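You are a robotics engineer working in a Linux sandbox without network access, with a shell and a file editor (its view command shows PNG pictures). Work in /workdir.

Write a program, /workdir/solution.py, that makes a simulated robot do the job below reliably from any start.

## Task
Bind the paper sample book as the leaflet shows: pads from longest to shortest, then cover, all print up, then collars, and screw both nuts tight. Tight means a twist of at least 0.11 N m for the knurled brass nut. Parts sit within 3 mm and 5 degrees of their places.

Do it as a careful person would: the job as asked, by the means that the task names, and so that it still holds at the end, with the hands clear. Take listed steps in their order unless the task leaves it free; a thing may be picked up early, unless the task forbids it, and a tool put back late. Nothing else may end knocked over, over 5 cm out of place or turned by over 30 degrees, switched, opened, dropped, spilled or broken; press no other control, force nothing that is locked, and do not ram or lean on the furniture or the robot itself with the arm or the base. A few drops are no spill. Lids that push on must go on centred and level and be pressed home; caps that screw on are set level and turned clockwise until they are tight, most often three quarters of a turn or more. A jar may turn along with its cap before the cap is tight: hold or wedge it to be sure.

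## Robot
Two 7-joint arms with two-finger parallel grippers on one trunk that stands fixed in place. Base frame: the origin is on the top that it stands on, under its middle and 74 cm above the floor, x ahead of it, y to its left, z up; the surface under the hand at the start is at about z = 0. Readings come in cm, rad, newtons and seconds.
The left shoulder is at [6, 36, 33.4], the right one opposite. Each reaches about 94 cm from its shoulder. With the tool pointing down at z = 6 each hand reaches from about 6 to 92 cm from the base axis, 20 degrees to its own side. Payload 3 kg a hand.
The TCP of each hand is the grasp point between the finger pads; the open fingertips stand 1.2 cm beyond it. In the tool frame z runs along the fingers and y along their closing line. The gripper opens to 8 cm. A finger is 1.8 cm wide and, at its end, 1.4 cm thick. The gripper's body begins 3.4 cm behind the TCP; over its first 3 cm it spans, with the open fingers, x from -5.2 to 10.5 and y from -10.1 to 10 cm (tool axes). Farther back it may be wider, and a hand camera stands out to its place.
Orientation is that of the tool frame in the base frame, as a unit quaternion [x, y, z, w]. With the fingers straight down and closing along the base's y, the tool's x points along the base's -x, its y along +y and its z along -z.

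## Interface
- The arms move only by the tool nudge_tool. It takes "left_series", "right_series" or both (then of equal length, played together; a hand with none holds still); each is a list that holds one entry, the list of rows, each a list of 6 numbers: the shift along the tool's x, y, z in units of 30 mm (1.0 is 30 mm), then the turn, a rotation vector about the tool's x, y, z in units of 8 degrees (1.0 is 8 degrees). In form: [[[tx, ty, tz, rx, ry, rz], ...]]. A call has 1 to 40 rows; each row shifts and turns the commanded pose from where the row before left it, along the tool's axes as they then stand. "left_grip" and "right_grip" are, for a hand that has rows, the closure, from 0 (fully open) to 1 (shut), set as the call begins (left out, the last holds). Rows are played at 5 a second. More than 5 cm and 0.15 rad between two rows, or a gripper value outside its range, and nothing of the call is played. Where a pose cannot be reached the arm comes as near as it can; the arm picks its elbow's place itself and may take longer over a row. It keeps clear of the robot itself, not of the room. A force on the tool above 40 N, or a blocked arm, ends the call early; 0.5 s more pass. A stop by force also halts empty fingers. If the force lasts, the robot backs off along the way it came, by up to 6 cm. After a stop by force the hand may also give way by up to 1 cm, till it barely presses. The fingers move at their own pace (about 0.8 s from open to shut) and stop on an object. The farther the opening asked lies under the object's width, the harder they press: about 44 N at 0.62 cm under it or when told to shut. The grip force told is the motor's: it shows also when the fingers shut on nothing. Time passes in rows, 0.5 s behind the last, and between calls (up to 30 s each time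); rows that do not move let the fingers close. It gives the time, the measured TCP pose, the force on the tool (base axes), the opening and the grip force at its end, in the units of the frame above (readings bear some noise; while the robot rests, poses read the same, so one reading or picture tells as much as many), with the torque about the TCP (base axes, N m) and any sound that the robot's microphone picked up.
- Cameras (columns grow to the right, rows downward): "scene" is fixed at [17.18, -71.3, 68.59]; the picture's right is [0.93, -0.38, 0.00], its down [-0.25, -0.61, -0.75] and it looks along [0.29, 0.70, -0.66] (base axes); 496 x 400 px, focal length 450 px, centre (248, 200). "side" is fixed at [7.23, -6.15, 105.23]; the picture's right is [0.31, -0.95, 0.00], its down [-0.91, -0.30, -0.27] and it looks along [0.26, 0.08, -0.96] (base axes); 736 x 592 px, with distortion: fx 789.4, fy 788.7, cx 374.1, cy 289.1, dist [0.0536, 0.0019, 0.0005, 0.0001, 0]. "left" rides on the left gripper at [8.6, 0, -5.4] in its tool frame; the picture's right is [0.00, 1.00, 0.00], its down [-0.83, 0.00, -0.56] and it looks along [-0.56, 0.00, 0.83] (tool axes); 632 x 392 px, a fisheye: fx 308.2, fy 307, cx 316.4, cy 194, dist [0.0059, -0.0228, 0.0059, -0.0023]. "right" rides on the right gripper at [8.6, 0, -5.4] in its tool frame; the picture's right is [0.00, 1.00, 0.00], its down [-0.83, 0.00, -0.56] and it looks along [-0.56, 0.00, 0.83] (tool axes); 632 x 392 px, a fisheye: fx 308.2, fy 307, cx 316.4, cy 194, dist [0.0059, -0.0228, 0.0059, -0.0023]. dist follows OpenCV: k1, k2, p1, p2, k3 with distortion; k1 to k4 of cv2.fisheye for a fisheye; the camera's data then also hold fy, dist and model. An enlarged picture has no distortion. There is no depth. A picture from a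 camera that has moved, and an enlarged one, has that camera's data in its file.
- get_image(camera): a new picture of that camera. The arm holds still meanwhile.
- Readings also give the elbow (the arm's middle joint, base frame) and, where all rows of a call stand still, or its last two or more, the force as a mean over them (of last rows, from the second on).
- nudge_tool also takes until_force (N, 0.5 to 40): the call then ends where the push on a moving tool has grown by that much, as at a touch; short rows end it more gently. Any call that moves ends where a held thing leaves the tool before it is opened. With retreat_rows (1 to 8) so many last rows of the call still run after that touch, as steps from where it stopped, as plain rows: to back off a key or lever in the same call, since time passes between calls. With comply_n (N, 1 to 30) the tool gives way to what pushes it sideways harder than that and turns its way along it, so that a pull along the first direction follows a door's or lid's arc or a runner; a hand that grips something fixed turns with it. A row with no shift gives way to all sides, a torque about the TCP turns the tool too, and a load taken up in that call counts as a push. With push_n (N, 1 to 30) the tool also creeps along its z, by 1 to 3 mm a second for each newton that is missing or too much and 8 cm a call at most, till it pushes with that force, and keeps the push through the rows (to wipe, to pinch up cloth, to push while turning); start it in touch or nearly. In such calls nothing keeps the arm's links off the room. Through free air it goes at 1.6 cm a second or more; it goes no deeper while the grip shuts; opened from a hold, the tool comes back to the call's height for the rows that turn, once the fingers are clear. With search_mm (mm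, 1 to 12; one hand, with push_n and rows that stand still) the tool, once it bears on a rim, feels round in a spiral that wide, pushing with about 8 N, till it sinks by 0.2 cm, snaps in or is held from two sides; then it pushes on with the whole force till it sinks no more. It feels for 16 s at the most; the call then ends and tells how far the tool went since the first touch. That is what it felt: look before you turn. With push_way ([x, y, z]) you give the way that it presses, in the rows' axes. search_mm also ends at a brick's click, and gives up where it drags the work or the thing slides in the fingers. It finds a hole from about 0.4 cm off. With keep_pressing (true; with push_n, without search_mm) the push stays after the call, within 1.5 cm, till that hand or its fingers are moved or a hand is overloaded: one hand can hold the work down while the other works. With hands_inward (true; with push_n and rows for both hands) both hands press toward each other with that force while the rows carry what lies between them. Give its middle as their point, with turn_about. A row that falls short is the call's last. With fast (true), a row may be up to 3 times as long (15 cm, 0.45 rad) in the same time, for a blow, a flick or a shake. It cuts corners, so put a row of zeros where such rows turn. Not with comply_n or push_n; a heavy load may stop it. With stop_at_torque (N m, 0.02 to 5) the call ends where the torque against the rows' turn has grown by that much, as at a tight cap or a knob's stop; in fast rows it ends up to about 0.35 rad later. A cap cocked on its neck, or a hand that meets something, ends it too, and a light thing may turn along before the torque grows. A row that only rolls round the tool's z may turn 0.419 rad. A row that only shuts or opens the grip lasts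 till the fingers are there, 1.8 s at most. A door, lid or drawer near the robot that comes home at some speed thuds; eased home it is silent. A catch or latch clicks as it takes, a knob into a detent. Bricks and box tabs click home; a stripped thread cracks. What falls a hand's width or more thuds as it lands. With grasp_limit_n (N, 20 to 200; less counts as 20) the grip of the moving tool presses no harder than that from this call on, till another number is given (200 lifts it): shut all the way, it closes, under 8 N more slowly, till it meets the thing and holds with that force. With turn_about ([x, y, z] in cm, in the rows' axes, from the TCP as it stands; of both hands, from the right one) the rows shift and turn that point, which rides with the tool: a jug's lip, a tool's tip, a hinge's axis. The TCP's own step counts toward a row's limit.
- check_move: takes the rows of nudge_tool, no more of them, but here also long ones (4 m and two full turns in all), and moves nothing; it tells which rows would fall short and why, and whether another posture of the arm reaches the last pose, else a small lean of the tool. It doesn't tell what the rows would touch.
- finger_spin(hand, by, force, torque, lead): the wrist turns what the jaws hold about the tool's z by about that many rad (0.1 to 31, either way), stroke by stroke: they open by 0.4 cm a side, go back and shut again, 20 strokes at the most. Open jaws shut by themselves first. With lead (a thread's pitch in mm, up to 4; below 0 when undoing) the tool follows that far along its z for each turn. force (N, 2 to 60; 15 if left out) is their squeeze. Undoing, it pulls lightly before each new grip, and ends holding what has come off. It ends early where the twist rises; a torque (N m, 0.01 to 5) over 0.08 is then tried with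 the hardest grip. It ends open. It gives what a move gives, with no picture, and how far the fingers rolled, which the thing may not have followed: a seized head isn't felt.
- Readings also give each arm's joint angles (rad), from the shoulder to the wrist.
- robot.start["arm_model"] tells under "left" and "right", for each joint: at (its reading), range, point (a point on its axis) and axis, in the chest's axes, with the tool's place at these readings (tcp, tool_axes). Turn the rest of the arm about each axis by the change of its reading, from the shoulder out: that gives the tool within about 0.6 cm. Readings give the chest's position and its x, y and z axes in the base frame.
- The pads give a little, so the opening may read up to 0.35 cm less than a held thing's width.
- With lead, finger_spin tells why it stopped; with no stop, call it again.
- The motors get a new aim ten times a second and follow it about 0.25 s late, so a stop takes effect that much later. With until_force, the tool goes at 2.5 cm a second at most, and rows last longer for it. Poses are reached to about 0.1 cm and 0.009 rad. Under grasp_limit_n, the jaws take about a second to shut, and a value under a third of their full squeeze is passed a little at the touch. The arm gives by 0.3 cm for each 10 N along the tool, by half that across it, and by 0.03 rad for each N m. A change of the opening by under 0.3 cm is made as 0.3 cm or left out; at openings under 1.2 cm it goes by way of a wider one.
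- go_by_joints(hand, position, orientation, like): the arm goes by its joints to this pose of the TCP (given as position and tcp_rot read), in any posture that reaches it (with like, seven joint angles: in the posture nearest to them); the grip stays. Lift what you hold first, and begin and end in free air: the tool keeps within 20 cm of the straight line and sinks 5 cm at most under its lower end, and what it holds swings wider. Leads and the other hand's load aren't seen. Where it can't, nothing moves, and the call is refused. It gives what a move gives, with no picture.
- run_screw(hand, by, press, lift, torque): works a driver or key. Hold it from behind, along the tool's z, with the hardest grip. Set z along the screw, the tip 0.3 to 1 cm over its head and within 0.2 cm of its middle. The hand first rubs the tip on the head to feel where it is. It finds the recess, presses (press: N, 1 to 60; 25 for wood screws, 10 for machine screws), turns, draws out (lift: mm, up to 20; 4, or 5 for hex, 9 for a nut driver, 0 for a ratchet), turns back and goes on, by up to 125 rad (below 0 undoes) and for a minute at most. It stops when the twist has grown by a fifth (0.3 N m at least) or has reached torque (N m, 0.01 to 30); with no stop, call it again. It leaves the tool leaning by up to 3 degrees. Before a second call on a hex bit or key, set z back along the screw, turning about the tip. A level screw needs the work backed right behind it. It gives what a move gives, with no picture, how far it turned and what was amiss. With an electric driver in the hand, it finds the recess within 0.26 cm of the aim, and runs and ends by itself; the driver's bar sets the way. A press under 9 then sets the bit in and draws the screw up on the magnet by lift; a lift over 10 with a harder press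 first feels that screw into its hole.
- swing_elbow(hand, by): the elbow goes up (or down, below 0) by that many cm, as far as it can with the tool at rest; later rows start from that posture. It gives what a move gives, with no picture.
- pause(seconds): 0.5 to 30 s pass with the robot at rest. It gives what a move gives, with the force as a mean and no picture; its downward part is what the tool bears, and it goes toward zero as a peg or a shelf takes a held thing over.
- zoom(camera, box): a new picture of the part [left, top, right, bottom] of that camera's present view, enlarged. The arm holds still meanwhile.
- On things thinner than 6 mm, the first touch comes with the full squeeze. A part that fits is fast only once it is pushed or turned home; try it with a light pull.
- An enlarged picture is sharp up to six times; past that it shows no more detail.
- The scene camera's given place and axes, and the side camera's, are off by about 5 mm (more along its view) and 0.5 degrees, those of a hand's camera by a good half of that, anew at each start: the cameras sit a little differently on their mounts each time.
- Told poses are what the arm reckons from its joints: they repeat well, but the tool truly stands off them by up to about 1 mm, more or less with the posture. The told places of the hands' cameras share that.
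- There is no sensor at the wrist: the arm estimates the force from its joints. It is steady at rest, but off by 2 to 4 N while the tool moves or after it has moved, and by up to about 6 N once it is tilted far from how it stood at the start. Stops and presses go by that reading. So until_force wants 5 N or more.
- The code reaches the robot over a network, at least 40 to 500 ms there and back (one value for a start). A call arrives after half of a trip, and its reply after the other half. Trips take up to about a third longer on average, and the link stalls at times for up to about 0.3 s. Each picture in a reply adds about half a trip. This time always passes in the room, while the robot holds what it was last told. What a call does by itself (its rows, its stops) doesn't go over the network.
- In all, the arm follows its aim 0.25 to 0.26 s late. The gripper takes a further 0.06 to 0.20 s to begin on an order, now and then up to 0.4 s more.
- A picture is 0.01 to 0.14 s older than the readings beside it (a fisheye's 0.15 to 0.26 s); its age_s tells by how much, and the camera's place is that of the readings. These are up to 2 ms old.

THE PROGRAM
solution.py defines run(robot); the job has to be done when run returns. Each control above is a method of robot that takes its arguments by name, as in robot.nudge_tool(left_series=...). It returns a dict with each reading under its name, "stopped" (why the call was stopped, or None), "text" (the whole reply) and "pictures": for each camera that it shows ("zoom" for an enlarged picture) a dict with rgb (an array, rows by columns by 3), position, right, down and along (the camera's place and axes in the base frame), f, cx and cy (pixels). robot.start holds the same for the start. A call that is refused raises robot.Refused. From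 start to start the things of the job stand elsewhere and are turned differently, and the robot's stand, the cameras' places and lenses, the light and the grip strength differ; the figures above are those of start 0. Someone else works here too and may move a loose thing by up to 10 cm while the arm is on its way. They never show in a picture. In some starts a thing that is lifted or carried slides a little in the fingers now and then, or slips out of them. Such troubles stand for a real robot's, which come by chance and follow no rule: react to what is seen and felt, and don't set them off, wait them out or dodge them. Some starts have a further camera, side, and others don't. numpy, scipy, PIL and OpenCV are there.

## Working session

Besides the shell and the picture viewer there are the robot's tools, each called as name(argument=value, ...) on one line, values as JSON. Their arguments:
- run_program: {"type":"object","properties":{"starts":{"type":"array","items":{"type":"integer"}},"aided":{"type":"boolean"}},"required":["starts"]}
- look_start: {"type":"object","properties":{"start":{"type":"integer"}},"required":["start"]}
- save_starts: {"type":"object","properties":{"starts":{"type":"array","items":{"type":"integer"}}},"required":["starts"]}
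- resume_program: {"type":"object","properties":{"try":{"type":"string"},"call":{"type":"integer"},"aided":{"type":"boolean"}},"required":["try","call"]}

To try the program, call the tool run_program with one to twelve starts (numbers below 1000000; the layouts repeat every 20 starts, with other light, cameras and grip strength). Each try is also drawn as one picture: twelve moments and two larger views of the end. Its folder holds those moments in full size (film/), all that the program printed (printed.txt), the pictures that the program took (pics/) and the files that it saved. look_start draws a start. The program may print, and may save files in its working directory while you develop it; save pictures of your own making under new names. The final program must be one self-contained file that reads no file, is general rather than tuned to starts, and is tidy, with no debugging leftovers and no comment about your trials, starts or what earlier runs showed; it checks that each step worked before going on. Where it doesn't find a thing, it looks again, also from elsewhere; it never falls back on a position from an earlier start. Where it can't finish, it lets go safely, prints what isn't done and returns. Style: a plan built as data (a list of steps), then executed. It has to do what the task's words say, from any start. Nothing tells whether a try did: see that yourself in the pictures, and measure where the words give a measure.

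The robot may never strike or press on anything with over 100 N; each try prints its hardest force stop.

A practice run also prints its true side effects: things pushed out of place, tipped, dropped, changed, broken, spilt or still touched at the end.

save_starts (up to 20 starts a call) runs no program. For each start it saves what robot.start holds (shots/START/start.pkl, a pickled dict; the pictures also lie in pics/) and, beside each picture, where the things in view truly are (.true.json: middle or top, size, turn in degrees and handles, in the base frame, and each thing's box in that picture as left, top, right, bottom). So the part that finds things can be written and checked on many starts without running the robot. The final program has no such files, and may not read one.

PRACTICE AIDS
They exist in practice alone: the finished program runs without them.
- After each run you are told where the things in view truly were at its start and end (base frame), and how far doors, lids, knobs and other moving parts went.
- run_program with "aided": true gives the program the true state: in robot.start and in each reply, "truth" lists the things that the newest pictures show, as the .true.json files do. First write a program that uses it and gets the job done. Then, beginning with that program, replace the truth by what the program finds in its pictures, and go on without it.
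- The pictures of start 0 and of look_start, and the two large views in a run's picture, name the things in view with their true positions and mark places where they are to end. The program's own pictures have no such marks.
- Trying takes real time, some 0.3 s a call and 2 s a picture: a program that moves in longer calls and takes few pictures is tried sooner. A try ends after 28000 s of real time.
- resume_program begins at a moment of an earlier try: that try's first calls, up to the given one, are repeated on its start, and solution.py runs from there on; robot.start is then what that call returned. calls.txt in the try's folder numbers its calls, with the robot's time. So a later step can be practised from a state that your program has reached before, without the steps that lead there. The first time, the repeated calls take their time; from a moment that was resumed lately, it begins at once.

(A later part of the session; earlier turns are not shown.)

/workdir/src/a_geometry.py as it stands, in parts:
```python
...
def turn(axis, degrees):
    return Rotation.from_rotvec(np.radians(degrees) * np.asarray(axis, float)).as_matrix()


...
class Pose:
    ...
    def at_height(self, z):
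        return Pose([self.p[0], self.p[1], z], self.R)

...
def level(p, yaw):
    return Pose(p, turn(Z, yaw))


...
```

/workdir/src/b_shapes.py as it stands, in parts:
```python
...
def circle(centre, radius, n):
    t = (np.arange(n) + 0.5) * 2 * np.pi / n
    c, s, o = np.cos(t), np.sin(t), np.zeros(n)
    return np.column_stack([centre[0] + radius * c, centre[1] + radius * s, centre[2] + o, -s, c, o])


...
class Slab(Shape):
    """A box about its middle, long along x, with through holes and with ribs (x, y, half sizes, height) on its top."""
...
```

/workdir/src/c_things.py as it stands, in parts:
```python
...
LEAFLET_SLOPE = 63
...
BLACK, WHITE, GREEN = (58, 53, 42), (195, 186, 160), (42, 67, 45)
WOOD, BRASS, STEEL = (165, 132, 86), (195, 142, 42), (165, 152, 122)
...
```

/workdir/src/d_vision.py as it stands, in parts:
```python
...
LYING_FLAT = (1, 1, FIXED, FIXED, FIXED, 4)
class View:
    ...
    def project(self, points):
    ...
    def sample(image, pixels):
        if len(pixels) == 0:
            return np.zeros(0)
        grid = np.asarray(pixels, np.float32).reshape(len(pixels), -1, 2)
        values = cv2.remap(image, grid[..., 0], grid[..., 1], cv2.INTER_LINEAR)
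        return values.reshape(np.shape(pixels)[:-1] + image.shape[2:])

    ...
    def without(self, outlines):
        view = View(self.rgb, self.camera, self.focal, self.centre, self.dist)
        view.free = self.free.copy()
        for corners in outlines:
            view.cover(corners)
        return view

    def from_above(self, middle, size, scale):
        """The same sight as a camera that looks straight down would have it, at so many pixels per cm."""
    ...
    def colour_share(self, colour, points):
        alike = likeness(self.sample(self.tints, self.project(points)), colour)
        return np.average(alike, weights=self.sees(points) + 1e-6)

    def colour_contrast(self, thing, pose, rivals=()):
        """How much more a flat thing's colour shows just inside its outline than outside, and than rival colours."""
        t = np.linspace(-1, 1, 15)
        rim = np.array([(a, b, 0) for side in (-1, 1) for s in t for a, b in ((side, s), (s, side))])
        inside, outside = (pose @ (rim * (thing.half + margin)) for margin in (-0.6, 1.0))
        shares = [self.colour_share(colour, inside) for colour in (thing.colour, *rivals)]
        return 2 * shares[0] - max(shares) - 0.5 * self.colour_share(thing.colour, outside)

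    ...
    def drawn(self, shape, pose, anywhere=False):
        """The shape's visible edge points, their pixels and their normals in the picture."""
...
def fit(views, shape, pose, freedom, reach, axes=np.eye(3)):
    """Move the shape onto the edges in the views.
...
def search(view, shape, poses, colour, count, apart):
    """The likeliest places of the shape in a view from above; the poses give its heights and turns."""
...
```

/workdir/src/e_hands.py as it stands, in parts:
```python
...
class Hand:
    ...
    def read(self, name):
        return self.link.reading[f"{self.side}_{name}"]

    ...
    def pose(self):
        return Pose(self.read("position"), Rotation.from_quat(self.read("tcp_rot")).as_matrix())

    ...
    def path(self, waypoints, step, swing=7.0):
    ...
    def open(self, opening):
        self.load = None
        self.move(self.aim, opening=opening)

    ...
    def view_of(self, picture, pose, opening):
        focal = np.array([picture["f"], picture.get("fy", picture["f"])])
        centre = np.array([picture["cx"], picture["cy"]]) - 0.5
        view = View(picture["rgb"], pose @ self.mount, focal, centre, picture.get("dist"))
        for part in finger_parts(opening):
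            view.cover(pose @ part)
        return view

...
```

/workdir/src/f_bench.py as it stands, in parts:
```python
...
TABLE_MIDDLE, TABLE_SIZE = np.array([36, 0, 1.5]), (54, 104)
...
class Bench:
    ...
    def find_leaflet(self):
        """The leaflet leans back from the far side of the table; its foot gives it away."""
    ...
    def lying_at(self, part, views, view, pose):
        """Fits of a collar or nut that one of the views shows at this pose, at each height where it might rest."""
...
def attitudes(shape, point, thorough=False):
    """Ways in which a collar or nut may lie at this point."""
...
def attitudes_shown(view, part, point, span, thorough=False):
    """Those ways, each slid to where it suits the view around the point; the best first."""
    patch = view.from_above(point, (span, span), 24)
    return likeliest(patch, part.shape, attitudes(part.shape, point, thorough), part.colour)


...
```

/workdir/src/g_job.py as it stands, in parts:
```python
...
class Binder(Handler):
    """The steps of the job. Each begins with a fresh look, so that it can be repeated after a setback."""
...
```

View /tmp/o.jpg

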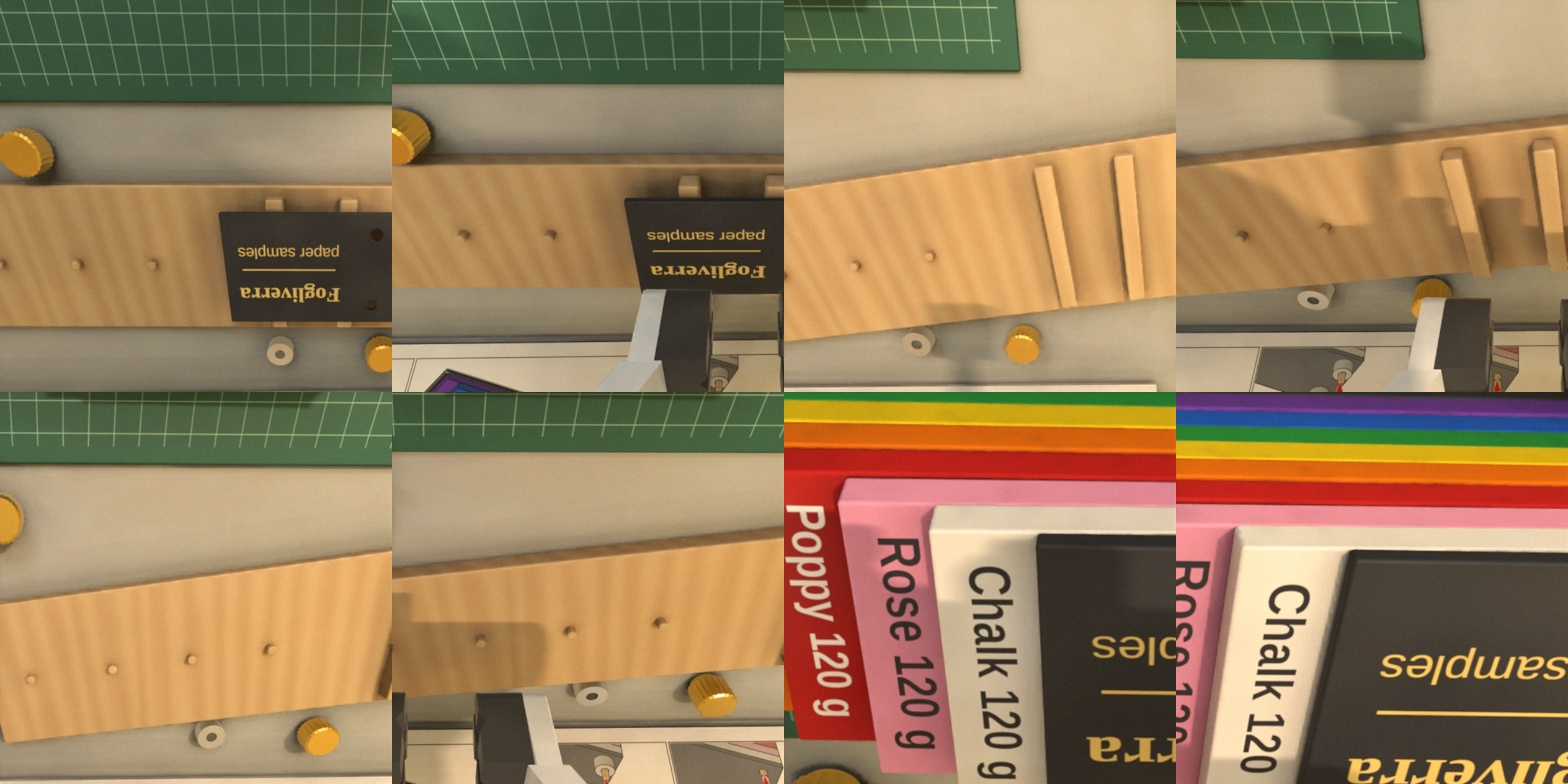

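```bash
cd /workdir; cat > t93.py <<'EOF'
import json,glob,sys,pickle,os,time
exec(''.join(open(f).read() for f in sorted(glob.glob('src/[a-g]_*.py'))))
class Rb: start=pickle.load(open(sorted(glob.glob('shots/*/start.pkl'))[0],'rb'))
b=Binder(Rb); run='runs/057_start226/pics/'
def load(n,kind='zoom',opening=1.5):
    j=json.load(open(run+'%03d_%s.json'%(n,kind))); j['rgb']=cv2.imread(run+'%03d_%s.png'%(n,kind))[...,::-1].copy()
    cam=Pose(j['position'],Rotation.from_matrix(np.column_stack([j['right'],j['down'],j['along']])).as_matrix())
    v=b.left.view_of(j,cam@b.left.mount.inverse,opening); v.free[v.rgb.max(axis=2)<5]=0; return v
left=sorted(int(os.path.basename(f).split('_')[0]) for f in glob.glob(run+'*_left.json'))
print(left)
b.overview=load(left[0],'left'); b.find_leaflet(); print('leaflet',b.leaflet.pose.p,b.leaflet.pose.yaw, (b.leaflet.pose@b.leaflet.corners)[:,0].min())
b.cover_board.pose=level((44,7,0.4),90); b.mat.pose=level((29.5,7,0.15),90)
def sight(pairs,tiles,printed):
  for tile,ns in zip(tiles,pairs):
    views=[load(n).without(printed) for n in ns]
    for k,view in enumerate(views):
        kind=b.collars[0]; patch=view.from_above(np.array(tile),(20,12),18)
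        cv2.imwrite('/tmp/p%d.png'%ns[k],(patch.rgb*(0.4+0.6*patch.free[...,None]))[...,::-1])
        for i,rough in enumerate(search(patch,kind.shape,attitudes(kind.shape,np.array(tile)),kind.colour,count=6,apart=1.3)):
            r=[(round(sc+0.25*st.score,2),np.round(p.p,1).tolist(),round(p.tilt)) for st in attitudes_shown(view,kind,rough.pose.p,span=3.4)[:2] for p,sc in b.lying_at(kind,views,view,st.pose)]
            print(ns[k],i,np.round(rough.pose.p,1),'%.2f'%rough.score,max(r,default=None))
pr=[b.leaflet.pose@b.leaflet.corners]
sight([(52,57)],[(44,11.5,0.7)],pr+[level((44,15.5,1.75),90)@b.sheets[-1].corners])
b.cover_board.pose=level((44.9,15.1,0.4),97)
sight([(817,822),(796,801)],[(44.9,10.6,0.7),(44.9,19.6,0.7)],pr)
cv2.imwrite('/tmp/o.jpg',np.vstack([np.hstack([cv2.imread('/tmp/p%d.png'%n) for n in ns]) for ns in ((52,57),(817,822),(796,801))]))
EOF
python3 t93.py
```

```text
[0, 8, 35, 74, 105, 129, 159, 181, 190, 215, 220, 228, 253, 257, 265, 291, 296, 303, 329, 333, 341, 367, 373, 406, 425, 432, 458, 462, 469, 488, 494, 499, 523, 528, 536, 562, 567, 585, 591, 597, 612, 618, 624, 650, 656, 662, 667, 704, 710, 715, 787, 792, 863, 868, 1025, 1030, 1229, 1277, 1324, 1371, 1418, 1465, 1512]
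leaflet [60.57876805  5.17505464 13.2314779 ] -91.08835115501131 53.417077143542286
52 0 [50.1 13.8  0.7] 0.77 (0.84, [49.9, 13.8, 0.8], 1)
52 1 [38.1  6.3  0.7] 0.35 (0.22, [37.8, 7.2, 0.6], 86)
52 2 [38.1 16.8  0.7] 0.34 (0.22, [37.8, 15.7, 1.0], 85)
52 3 [49.2 12.7  0.7] 0.34 (0.78, [49.9, 13.8, 0.8], 1)
52 4 [49.2  6.3  0.7] 0.32 (0.16, [48.9, 5.6, 1.1], 43)
52 5 [38.1 12.1  0.7] 0.32 (0.23, [37.8, 13.2, 1.0], 85)
57 0 [49.9 15.5  0.7] 0.46 (0.49, [48.2, 15.1, 2.4], 94)
57 1 [37.8 16.8  0.7] 0.43 (0.19, [38.0, 16.7, 0.9], 53)
57 2 [49.3  9.6  0.7] 0.42 (0.18, [48.7, 10.0, 1.7], 52)
57 3 [52.  15.2  0.7] 0.42 (0.38, [50.9, 14.9, 0.9], 94)
57 4 [37.8  6.2  0.7] 0.41 (0.2, [38.0, 6.0, 0.8], 58)
57 5 [49.3  6.3  0.7] 0.41 (0.18, [48.7, 7.8, 1.7], 53)
817 0 [50.1 13.9  0.7] 0.73 (0.97, [49.9, 13.8, 0.9], 1)
817 1 [50.1 12.7  0.7] 0.37 (0.94, [49.9, 13.8, 0.9], 1)
817 2 [38.1  5.4  0.7] 0.36 (0.31, [37.7, 4.5, 1.1], 89)
817 3 [51.1  5.4  0.7] 0.33 (0.25, [50.8, 4.5, 1.4], 50)
817 4 [38.1 15.8  0.7] 0.32 (0.28, [37.8, 16.7, 0.7], 89)
817 5 [49.7 15.5  0.7] 0.32 (0.87, [49.9, 13.8, 0.9], 1)
822 0 [50.3 14.   0.7] 0.74 (0.93, [49.9, 13.8, 0.9], 1)
822 1 [50.3 12.4  0.7] 0.59 (0.35, [49.6, 11.9, 1.8], 90)
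822 2 [51.6 12.5  0.7] 0.42 (0.85, [49.9, 13.8, 0.9], 1)
822 3 [49.9 15.5  0.7] 0.41 (0.86, [49.9, 13.8, 0.9], 1)
822 4 [38.3  5.2  0.7] 0.37 (0.21, [38.0, 5.3, 0.8], 57)
822 5 [51.   6.9  0.7] 0.31 (0.19, [50.3, 6.9, 1.7], 58)
796 0 [51.9 14.8  0.7] 0.44 (0.34, [50.5, 15.1, 0.9], 52)
796 1 [50.1 14.   0.7] 0.42 (0.96, [49.8, 13.8, 0.9], 1)
796 2 [49.2 18.4  0.7] 0.40 (0.33, [48.8, 18.7, 1.6], 90)
796 3 [52.  17.1  0.7] 0.39 (0.28, [50.6, 17.8, 0.9], 55)
796 4 [49.7 19.8  0.7] 0.38 (0.29, [50.8, 20.7, 0.7], 92)
796 5 [48.8 21.   0.7] 0.36 (0.3, [48.0, 21.3, 2.4], 60)
801 0 [49.7 15.3  0.7] 0.54 (0.39, [49.2, 15.8, 1.1], 41)
801 1 [37.8 19.8  0.7] 0.50 (0.22, [38.0, 20.2, 0.9], 91)
801 2 [37.8 18.2  0.7] 0.48 (0.21, [38.0, 17.0, 0.8], 100)
801 3 [37.8 16.5  0.7] 0.47 (0.23, [38.0, 17.8, 0.9], 53)
801 4 [48.6 23.4  0.7] 0.46 (0.28, [48.0, 23.1, 1.7], 92)
801 5 [49.8 14.   0.7] 0.44 (0.96, [49.8, 13.8, 0.9], 1)[ WARN:0@1.421] global loadsave.cpp:1063 imwrite_ Unsupported depth image for selected encoder is fallbacked to CV_8U.
```

View /tmp/o.jpg

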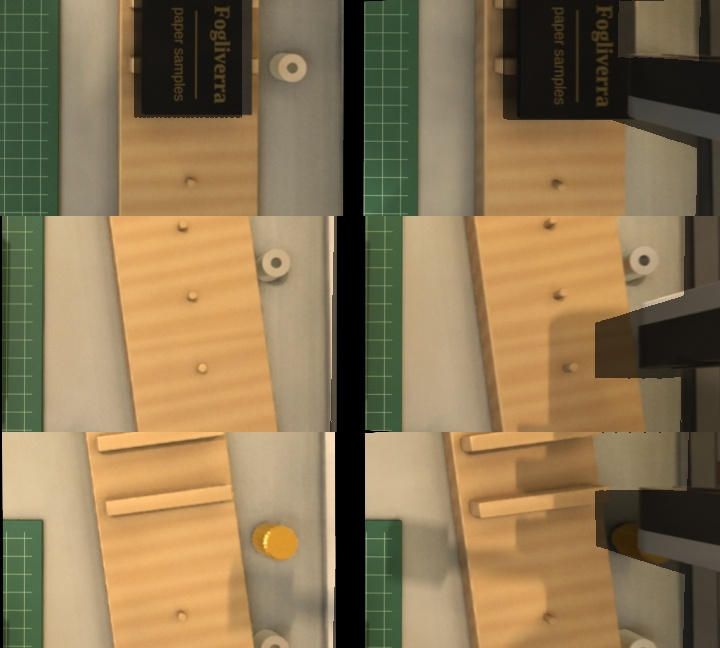

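```bash
cd /workdir; python3 - <<'EOF'
s=open('t93.py').read().split("def sight(")[0]
exec(s)
b.overview=load(8,'left'); b.leaflet.pose=None; b.find_leaflet(); print(b.leaflet.pose.p)
b.sheets[-1].pose=level((44,15.5,1.75),90)
pr=[b.leaflet.pose@b.leaflet.corners,b.sheets[-1].pose@b.sheets[-1].corners]
S=[]
for tile,ns in zip([(44,-6.5,.7),(44,2.5,.7),(44,11.5,.7),(44,20.5,.7)],[(41,46),(42,47),(52,57),(53,58)]):
    views=[load(n).without(pr) for n in ns]; tile=np.array(tile)
    for view,kind in itertools.product(views,(b.collars[0],b.nuts[0])):
        patch=view.from_above(tile,(20,12),18)
        for rough in search(patch,kind.shape,attitudes(kind.shape,tile),kind.colour,count=4,apart=1.3):
            for st in attitudes_shown(view,kind,rough.pose.p,span=3.4)[:2]:
                for p,sc in b.lying_at(kind,views,view,st.pose):
                    S.append((round(sc+0.25*st.score,2),kind.name,np.round(p.p,1).tolist(),round(p.tilt),round(view.colour_share(BRASS,p@(0.5*kind.grid)),2),round(view.colour_share(STEEL,p@(0.5*kind.grid)),2)))
seen=[]
for s in sorted(S,reverse=True):
    if s[0]>0.42 and not any(s[1]==t[1] and np.linalg.norm(np.subtract(s[2],t[2]))<0.8 for t in seen): seen.append(s); print(s)
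EOF
python3 - <<'EOF'
import json,glob,os,numpy as np
run='/workdir/runs/057_start219/'
calls=[l.split() for l in open(run+'calls.txt')]
pics={}
for f in glob.glob(run+'pics/*.json'):
    j=json.load(open(f)); pics[int(os.path.basename(f).split('_')[0])]=(os.path.basename(f),np.round(j['position'],1),np.round(j['along'],2))
for n in sorted(pics):
    if 120<n<420 and ('right' in pics[n][0] or pics[n][1][1]<-12): print(*pics[n])
EOF
```

```text
[0, 8, 35, 74, 105, 129, 159, 181, 190, 215, 220, 228, 253, 257, 265, 291, 296, 303, 329, 333, 341, 367, 373, 406, 425, 432, 458, 462, 469, 488, 494, 499, 523, 528, 536, 562, 567, 585, 591, 597, 612, 618, 624, 650, 656, 662, 667, 704, 710, 715, 787, 792, 863, 868, 1025, 1030, 1229, 1277, 1324, 1371, 1418, 1465, 1512]
leaflet [60.57876805  5.17505464 13.2314779 ] -91.08835115501131 53.417077143542286
[56.02043665  4.61070246 13.23144468]
(1.02, 'nut', [39.2, 3.1, 1.2], 1, np.float64(0.91), np.float64(0.0))
(0.86, 'collar', [39.4, -7.6, 0.9], 3, np.float64(0.03), np.float64(0.7))
(0.6, 'collar', [39.6, -7.8, 0.1], 1, np.float64(0.01), np.float64(0.78))
(0.54, 'nut', [46.8, 19.1, 1.7], 76, np.float64(0.0), np.float64(0.33))
(0.52, 'nut', [46.2, 18.9, 2.7], 78, np.float64(0.0), np.float64(0.34))
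(0.51, 'nut', [39.7, -7.8, 0.2], 3, np.float64(0.01), np.float64(0.84))
(0.51, 'collar', [34.2, 25.9, 0.9], 92, np.float64(0.0), np.float64(0.0))
(0.5, 'nut', [47.2, 19.3, 0.9], 77, np.float64(0.0), np.float64(0.33))
(0.45, 'nut', [36.3, 19.8, 0.7], 67, np.float64(0.0), np.float64(0.07))
(0.45, 'collar', [39.6, -7.4, 1.7], 39, np.float64(0.01), np.float64(0.81))
(0.43, 'nut', [39.4, -7.5, 1.4], 167, np.float64(0.01), np.float64(0.83))
(0.43, 'nut', [35.2, 15.1, 0.8], 95, np.float64(0.0), np.float64(0.07))
(0.43, 'nut', [34.6, -2.2, 1.5], 92, np.float64(0.0), np.float64(0.08))
192_right.json [ 23.9 -32.8  16.3] [-0.   -0.27 -0.96]
249_left.json [ 40.9 -24.5  11.2] [ 0.   -0.56 -0.83]
330_left.json [ 49.5 -23.4   9.9] [-0.   -0.7  -0.72]
```

```bash
cd /workdir; cat > t94.py <<'EOF'
exec(open('t93.py').read().split("left=sorted")[0])
ims=[]
for n in (8,35):
    v=b.overview=load(n,'left'); 
    foot, slope = Slab(42, 3, 0.05), turn(X, LEAFLET_SLOPE)
    far_side = TABLE_MIDDLE + TABLE_SIZE[0] / 3 * X
    turns = [Pose(far_side, turn(Z, yaw) @ slope).at_height(1.5 * slope[2, 1]) for yaw in range(-110, -69, 2)]
    chart = v.from_above(TABLE_MIDDLE, TABLE_SIZE, 4.5)
    im=cv2.resize(v.rgb[...,::-1],None,fx=1.5,fy=1.5)
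    for k,m in enumerate(search(chart, foot, turns, WHITE, count=6, apart=1.5)):
        f=fit([v], b.leaflet.shape, m.pose @ Pose((b.leaflet.half[1] - 1.5) * Y), LYING_FLAT, 1.0)
        print(n,k,np.round(m.pose.p,1),'%.2f'%m.score,np.round(f.pose.p,1),'%.1f'%f.pose.yaw,'%.2f'%f.score, 'contrast %.2f'%v.colour_contrast(b.leaflet,f.pose))
    b.leaflet.pose=None; b.find_leaflet()
    for u in v.drawn(b.leaflet.shape,b.leaflet.pose)[1]*1.5: cv2.circle(im,(int(u[0]),int(u[1])),2,(255,0,255),-1)
    ims.append(im)
cv2.imwrite('/tmp/o.jpg',np.hstack(ims))
EOF
python3 t94.py
```

```text
8 0 [50.3  6.   1.3] 0.62 [56.   6.3 13.2] -90.0 0.22 contrast 0.33
8 1 [50.5  4.7  1.3] 0.50 [56.   4.6 13.2] -90.3 0.47 contrast 0.36
8 2 [50.5  7.4  1.3] 0.47 [56.   7.1 13.2] -90.0 0.35 contrast 0.36
8 3 [52.7  5.4  1.3] 0.46 [59.5  5.9 13.2] -83.7 0.30 contrast 0.39
8 4 [38.   2.   1.3] 0.46 [44.4  0.9 13.2] -90.2 0.18 contrast 0.30
8 5 [50.3  2.5  1.3] 0.45 [56.   2.8 13.2] -90.1 0.25 contrast 0.32
35 0 [50.3  6.   1.3] 0.64 [56.   6.2 13.2] -90.5 0.22 contrast 0.34
35 1 [50.5  4.7  1.3] 0.52 [56.   4.6 13.2] -90.8 0.49 contrast 0.36
35 2 [52.7  5.4  1.3] 0.49 [58.9  5.9 13.2] -82.2 0.25 contrast 0.37
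35 3 [38.2  2.   1.3] 0.48 [44.4  0.8 13.2] -90.3 0.19 contrast 0.29
35 4 [50.3  2.2  1.3] 0.46 [56.   2.9 13.2] -90.5 0.25 contrast 0.31
35 5 [50.5  7.4  1.3] 0.46 [56.   7.1 13.2] -90.4 0.34 contrast 0.35
```

View /tmp/o.jpg

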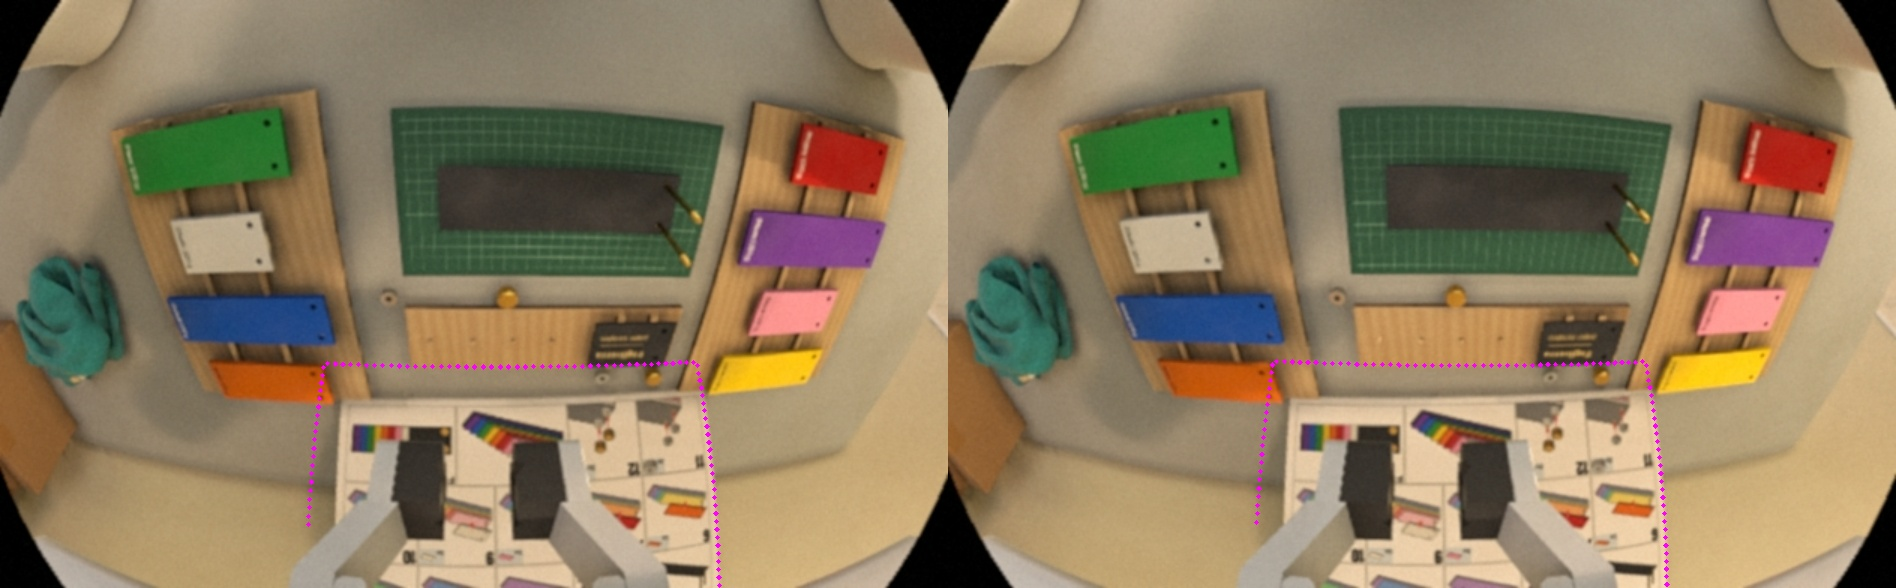

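```bash
cd /workdir; cat > t95.py <<'EOF'
exec(open('t93.py').read().split("left=sorted")[0])
import multiprocessing as mp
jobs={}
for r in sorted(glob.glob('runs/0[3-5]*_start*')):
    ns=sorted(int(os.path.basename(f).split('_')[0]) for f in glob.glob(r+'/pics/*_left.json'))
    for n in ns[:4]:
        p=json.load(open(r+'/pics/%03d_left.json'%n))['position']
        if n<20 and abs(p[0]-15.4)<1 and abs(p[1])<1 and abs(p[2]-35.4)<1: jobs[r.split('start')[1]]=(r,n); break
print(len(jobs))
def one(job):
    global run
    run=job[0]+'/pics/'; v=load(job[1],'left')
    foot, slope = Slab(42, 3, 0.05), turn(X, LEAFLET_SLOPE)
    far_side = TABLE_MIDDLE + TABLE_SIZE[0] / 3 * X
    turns = [Pose(far_side, turn(Z, yaw) @ slope).at_height(1.5 * slope[2, 1]) for yaw in range(-110, -69, 2)]
    chart = v.from_above(TABLE_MIDDLE, TABLE_SIZE, 4.5); out=[]
    t=time.time()
    for k,m in enumerate(search(chart, foot, turns, WHITE, count=24, apart=1.5)):
        f=fit([v], b.leaflet.shape, m.pose @ Pose((b.leaflet.half[1] - 1.5) * Y), LYING_FLAT, 1.0)
        along=np.linspace(-20,20,41)[:,None]*X
        def blue(d):
            return np.log(v.sample(v.rgb,v.project(f.pose@(along+(d-b.leaflet.half[1])*Y)))[:,2]+20.)
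        step=np.median(np.max([blue(d) for d in (0.5,1,1.5)],axis=0)-blue(-1.5))
        out.append((k,f.pose.p[0],f.pose.p[1],f.pose.yaw,f.score,step))
    return job,np.array(out),time.time()-t
with mp.Pool(2) as p: R=p.map(one,list(jobs.values()))
pickle.dump(R,open('/tmp/leaf.pkl','wb'))
for job,o,t in R:
    old=o[:6][o[:6,4].argmax()]; new=o[o[:,4].argmax()]; far=o[np.abs(o[:,1]-new[1])>1.2]; r=far[far[:,4].argmax()]
    print(job[0][5:],'old %.1f %.1f s%.2f | new k%d %.1f %.1f y%.0f s%.2f st%.2f | rival %.1f s%.2f st%.2f %.1fs'%(old[1],old[2],old[4],*new,r[1],r[4],r[5],t))
EOF
OMP_NUM_THREADS=1 python3 t95.py
```

```text
63
033_start41 old 60.0 0.5 s0.72 | new k0 60.0 0.5 y-89 s0.72 st0.52 | rival 43.8 s0.42 st0.54 1.0s
035_start42 old 60.3 2.1 s0.75 | new k0 60.3 2.1 y-90 s0.75 st0.35 | rival 56.1 s0.46 st0.25 1.0s
034_start43 old 60.5 2.2 s0.56 | new k2 60.5 2.2 y-90 s0.56 st0.33 | rival 55.5 s0.39 st0.29 1.0s
034_start44 old 60.0 -3.2 s0.67 | new k1 60.0 -3.2 y-90 s0.67 st0.35 | rival 43.6 s0.42 st0.57 1.0s
033_start45 old 60.2 -2.7 s0.62 | new k0 60.2 -2.7 y-90 s0.62 st0.47 | rival 55.8 s0.41 st0.26 1.0s
051_start46 old 59.3 6.9 s0.71 | new k2 59.3 6.9 y-89 s0.71 st0.41 | rival 54.6 s0.41 st0.20 1.0s
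035_start50 old 60.4 1.6 s0.52 | new k1 60.4 1.6 y-90 s0.52 st0.37 | rival 55.5 s0.36 st0.26 1.0s
035_start52 old 60.3 2.1 s0.53 | new k1 60.3 2.1 y-90 s0.53 st0.42 | rival 43.9 s0.42 st0.58 1.0s
035_start54 old 59.9 2.0 s0.52 | new k0 59.9 2.0 y-91 s0.52 st0.42 | rival 55.0 s0.34 st0.18 1.0s
035_start57 old 59.7 1.7 s0.64 | new k0 59.7 1.7 y-90 s0.64 st0.37 | rival 54.8 s0.38 st0.26 1.0s
035_start58 old 59.7 -2.7 s0.72 | new k0 59.7 -2.7 y-90 s0.72 st0.35 | rival 54.7 s0.38 st0.31 1.0s
033_start59 old 59.8 -4.6 s0.69 | new k0 59.8 -4.6 y-90 s0.69 st0.41 | rival 43.4 s0.43 st0.52 1.0s
035_start63 old 59.9 2.1 s0.60 | new k0 59.9 2.1 y-90 s0.60 st0.38 | rival 55.0 s0.36 st0.27 1.0s
052_start64 old 61.0 -3.8 s0.60 | new k8 61.0 -2.4 y-90 s0.64 st0.41 | rival 44.2 s0.43 st0.59 1.0s
038_start60 old 60.5 2.1 s0.61 | new k0 60.5 2.1 y-91 s0.61 st0.57 | rival 57.9 s0.42 st0.35 1.0s
036_start61 old 60.3 1.1 s0.63 | new k18 60.3 1.1 y-89 s0.63 st0.37 | rival 43.9 s0.45 st0.58 1.0s
036_start65 old 59.6 -3.3 s0.58 | new k0 59.6 -3.3 y-90 s0.58 st0.31 | rival 54.9 s0.37 st0.40 1.0s
052_start66 old 60.2 6.2 s0.64 | new k1 60.2 6.2 y-90 s0.64 st0.35 | rival 55.4 s0.46 st0.21 1.0s
036_start67 old 60.3 1.7 s0.65 | new k2 60.3 1.7 y-90 s0.65 st0.33 | rival 43.9 s0.42 st0.59 1.0s
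036_start68 old 60.0 1.8 s0.73 | new k0 60.0 1.8 y-90 s0.73 st0.37 | rival 55.0 s0.37 st0.27 1.0s
036_start69 old 60.3 1.9 s0.73 | new k0 60.3 1.9 y-90 s0.73 st0.50 | rival 44.1 s0.40 st0.57 1.0s
038_start71 old 60.9 -2.7 s0.51 | new k17 61.0 -3.1 y-90 s0.60 st0.47 | rival 44.5 s0.45 st0.52 1.0s
038_start73 old 60.2 1.6 s0.74 | new k5 60.2 1.6 y-91 s0.74 st0.50 | rival 65.7 s0.41 st-0.16 1.0s
038_start75 old 59.7 1.3 s0.75 | new k0 59.7 1.3 y-88 s0.75 st0.48 | rival 56.1 s0.41 st0.18 1.0s
038_start76 old 60.0 -2.9 s0.76 | new k7 60.0 -2.9 y-90 s0.76 st0.47 | rival 58.7 s0.33 st0.53 1.0s
038_start79 old 59.6 -3.7 s0.52 | new k0 59.6 -3.7 y-91 s0.52 st0.34 | rival 54.5 s0.35 st0.39 1.0s
045_start80 old 60.7 1.6 s0.54 | new k1 60.7 1.6 y-90 s0.54 st0.44 | rival 44.2 s0.41 st0.57 1.0s
045_start81 old 60.4 0.4 s0.65 | new k0 60.4 0.4 y-89 s0.65 st0.44 | rival 44.0 s0.44 st0.54 1.0s
047_start85 old 61.1 -2.6 s0.45 | new k14 61.1 -3.0 y-90 s0.59 st0.32 | rival 56.5 s0.43 st0.28 1.0s
045_start87 old 60.6 2.0 s0.71 | new k1 60.6 2.0 y-90 s0.71 st0.43 | rival 44.2 s0.42 st0.60 1.0s
045_start88 old 60.5 2.0 s0.53 | new k2 60.5 2.0 y-90 s0.53 st0.36 | rival 44.0 s0.42 st0.59 1.0s
045_start89 old 60.1 1.4 s0.49 | new k1 60.1 1.4 y-90 s0.49 st0.36 | rival 56.3 s0.44 st0.25 1.0s
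043_start91 old 60.0 -3.2 s0.50 | new k21 60.0 -3.5 y-90 s0.57 st0.35 | rival 43.5 s0.39 st0.52 1.0s
044_start102 old 59.9 1.6 s0.67 | new k0 59.9 1.6 y-90 s0.67 st0.45 | rival 55.7 s0.46 st0.23 1.0s
044_start111 old 60.3 -2.9 s0.74 | new k2 60.3 -2.9 y-90 s0.74 st0.51 | rival 44.1 s0.42 st0.54 1.0s
044_start113 old 59.6 2.2 s0.59 | new k1 59.6 2.2 y-90 s0.59 st0.40 | rival 54.7 s0.37 st0.25 1.0s
044_start115 old 59.7 1.4 s0.69 | new k7 59.7 1.4 y-89 s0.69 st0.50 | rival 56.1 s0.38 st0.16 1.0s
044_start116 old 60.0 -3.0 s0.73 | new k0 60.0 -3.0 y-90 s0.73 st0.51 | rival 44.6 s0.34 st0.58 1.1s
044_start119 old 60.2 -4.7 s0.63 | new k1 60.2 -4.7 y-90 s0.63 st0.36 | rival 43.6 s0.41 st0.49 1.0s
047_start104 old 60.7 -3.1 s0.75 | new k2 60.7 -3.1 y-90 s0.75 st0.37 | rival 44.3 s0.46 st0.49 1.1s
047_start106 old 59.9 6.4 s0.68 | new k1 59.9 6.4 y-89 s0.68 st0.49 | rival 55.2 s0.44 st0.16 1.0s
047_start118 old 60.6 -2.9 s0.59 | new k1 60.6 -2.9 y-89 s0.59 st0.41 | rival 44.0 s0.43 st0.54 1.0s
047_start122 old 60.4 1.7 s0.77 | new k10 60.4 1.7 y-90 s0.77 st0.48 | rival 56.3 s0.45 st0.20 0.9s
047_start131 old 59.8 -3.3 s0.59 | new k0 59.8 -3.3 y-91 s0.59 st0.47 | rival 43.4 s0.40 st0.56 1.0s
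051_start200 old 60.0 1.5 s0.56 | new k7 60.0 2.3 y-90 s0.57 st0.43 | rival 57.3 s0.42 st0.27 1.0s
048_start201 old 60.6 0.8 s0.54 | new k1 60.6 0.8 y-90 s0.54 st0.42 | rival 44.2 s0.44 st0.53 1.0s
048_start202 old 60.8 1.1 s0.60 | new k2 60.8 1.1 y-89 s0.60 st0.50 | rival 56.6 s0.50 st0.21 1.0s
048_start203 old 60.0 2.2 s0.75 | new k5 60.0 2.2 y-90 s0.75 st0.47 | rival 43.7 s0.41 st0.58 1.0s
048_start204 old 60.1 -2.7 s0.74 | new k0 60.1 -2.7 y-90 s0.74 st0.36 | rival 43.9 s0.40 st0.52 1.0s
052_start205 old 59.7 -2.4 s0.50 | new k4 59.7 -2.4 y-90 s0.50 st0.49 | rival 55.2 s0.39 st0.24 1.0s
052_start206 old 59.9 6.1 s0.62 | new k2 59.9 6.1 y-89 s0.62 st0.43 | rival 55.2 s0.42 st0.21 1.1s
049_start207 old 59.1 1.3 s0.52 | new k0 59.1 1.3 y-91 s0.52 st0.37 | rival 54.3 s0.33 st0.23 1.1s
052_start208 old 60.2 1.5 s0.67 | new k3 60.2 1.5 y-90 s0.67 st0.39 | rival 43.9 s0.41 st0.55 1.0s
049_start209 old 60.3 2.0 s0.62 | new k2 60.3 2.0 y-90 s0.62 st0.40 | rival 56.4 s0.46 st0.25 1.1s
049_start210 old 59.7 2.0 s0.75 | new k13 59.7 2.0 y-90 s0.75 st0.36 | rival 54.7 s0.36 st0.25 1.0s
052_start211 old 60.1 -2.8 s0.71 | new k2 60.1 -2.8 y-90 s0.71 st0.48 | rival 43.9 s0.40 st0.57 1.0s
049_start212 old 59.7 1.5 s0.53 | new k23 61.0 1.8 y-90 s0.60 st0.46 | rival 59.7 s0.53 st0.35 1.0s
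057_start213 old 60.3 2.0 s0.59 | new k1 60.3 2.0 y-90 s0.59 st0.37 | rival 43.9 s0.42 st0.56 1.0s
057_start214 old 60.2 2.0 s0.50 | new k1 60.2 2.0 y-90 s0.50 st0.42 | rival 55.3 s0.37 st0.21 1.0s
057_start216 old 60.0 -2.6 s0.57 | new k0 60.0 -2.6 y-90 s0.57 st0.43 | rival 58.4 s0.32 st0.48 1.0s
057_start217 old 60.3 2.3 s0.65 | new k0 60.3 2.3 y-90 s0.65 st0.41 | rival 65.5 s0.43 st-0.01 1.0s
057_start219 old 60.6 -5.4 s0.57 | new k1 60.6 -5.4 y-90 s0.57 st0.31 | rival 59.2 s0.41 st0.25 1.1s
057_start226 old 56.0 4.6 s0.47 | new k6 60.9 5.8 y-89 s0.57 st0.35 | rival 56.0 s0.47 st0.20 1.0s
```

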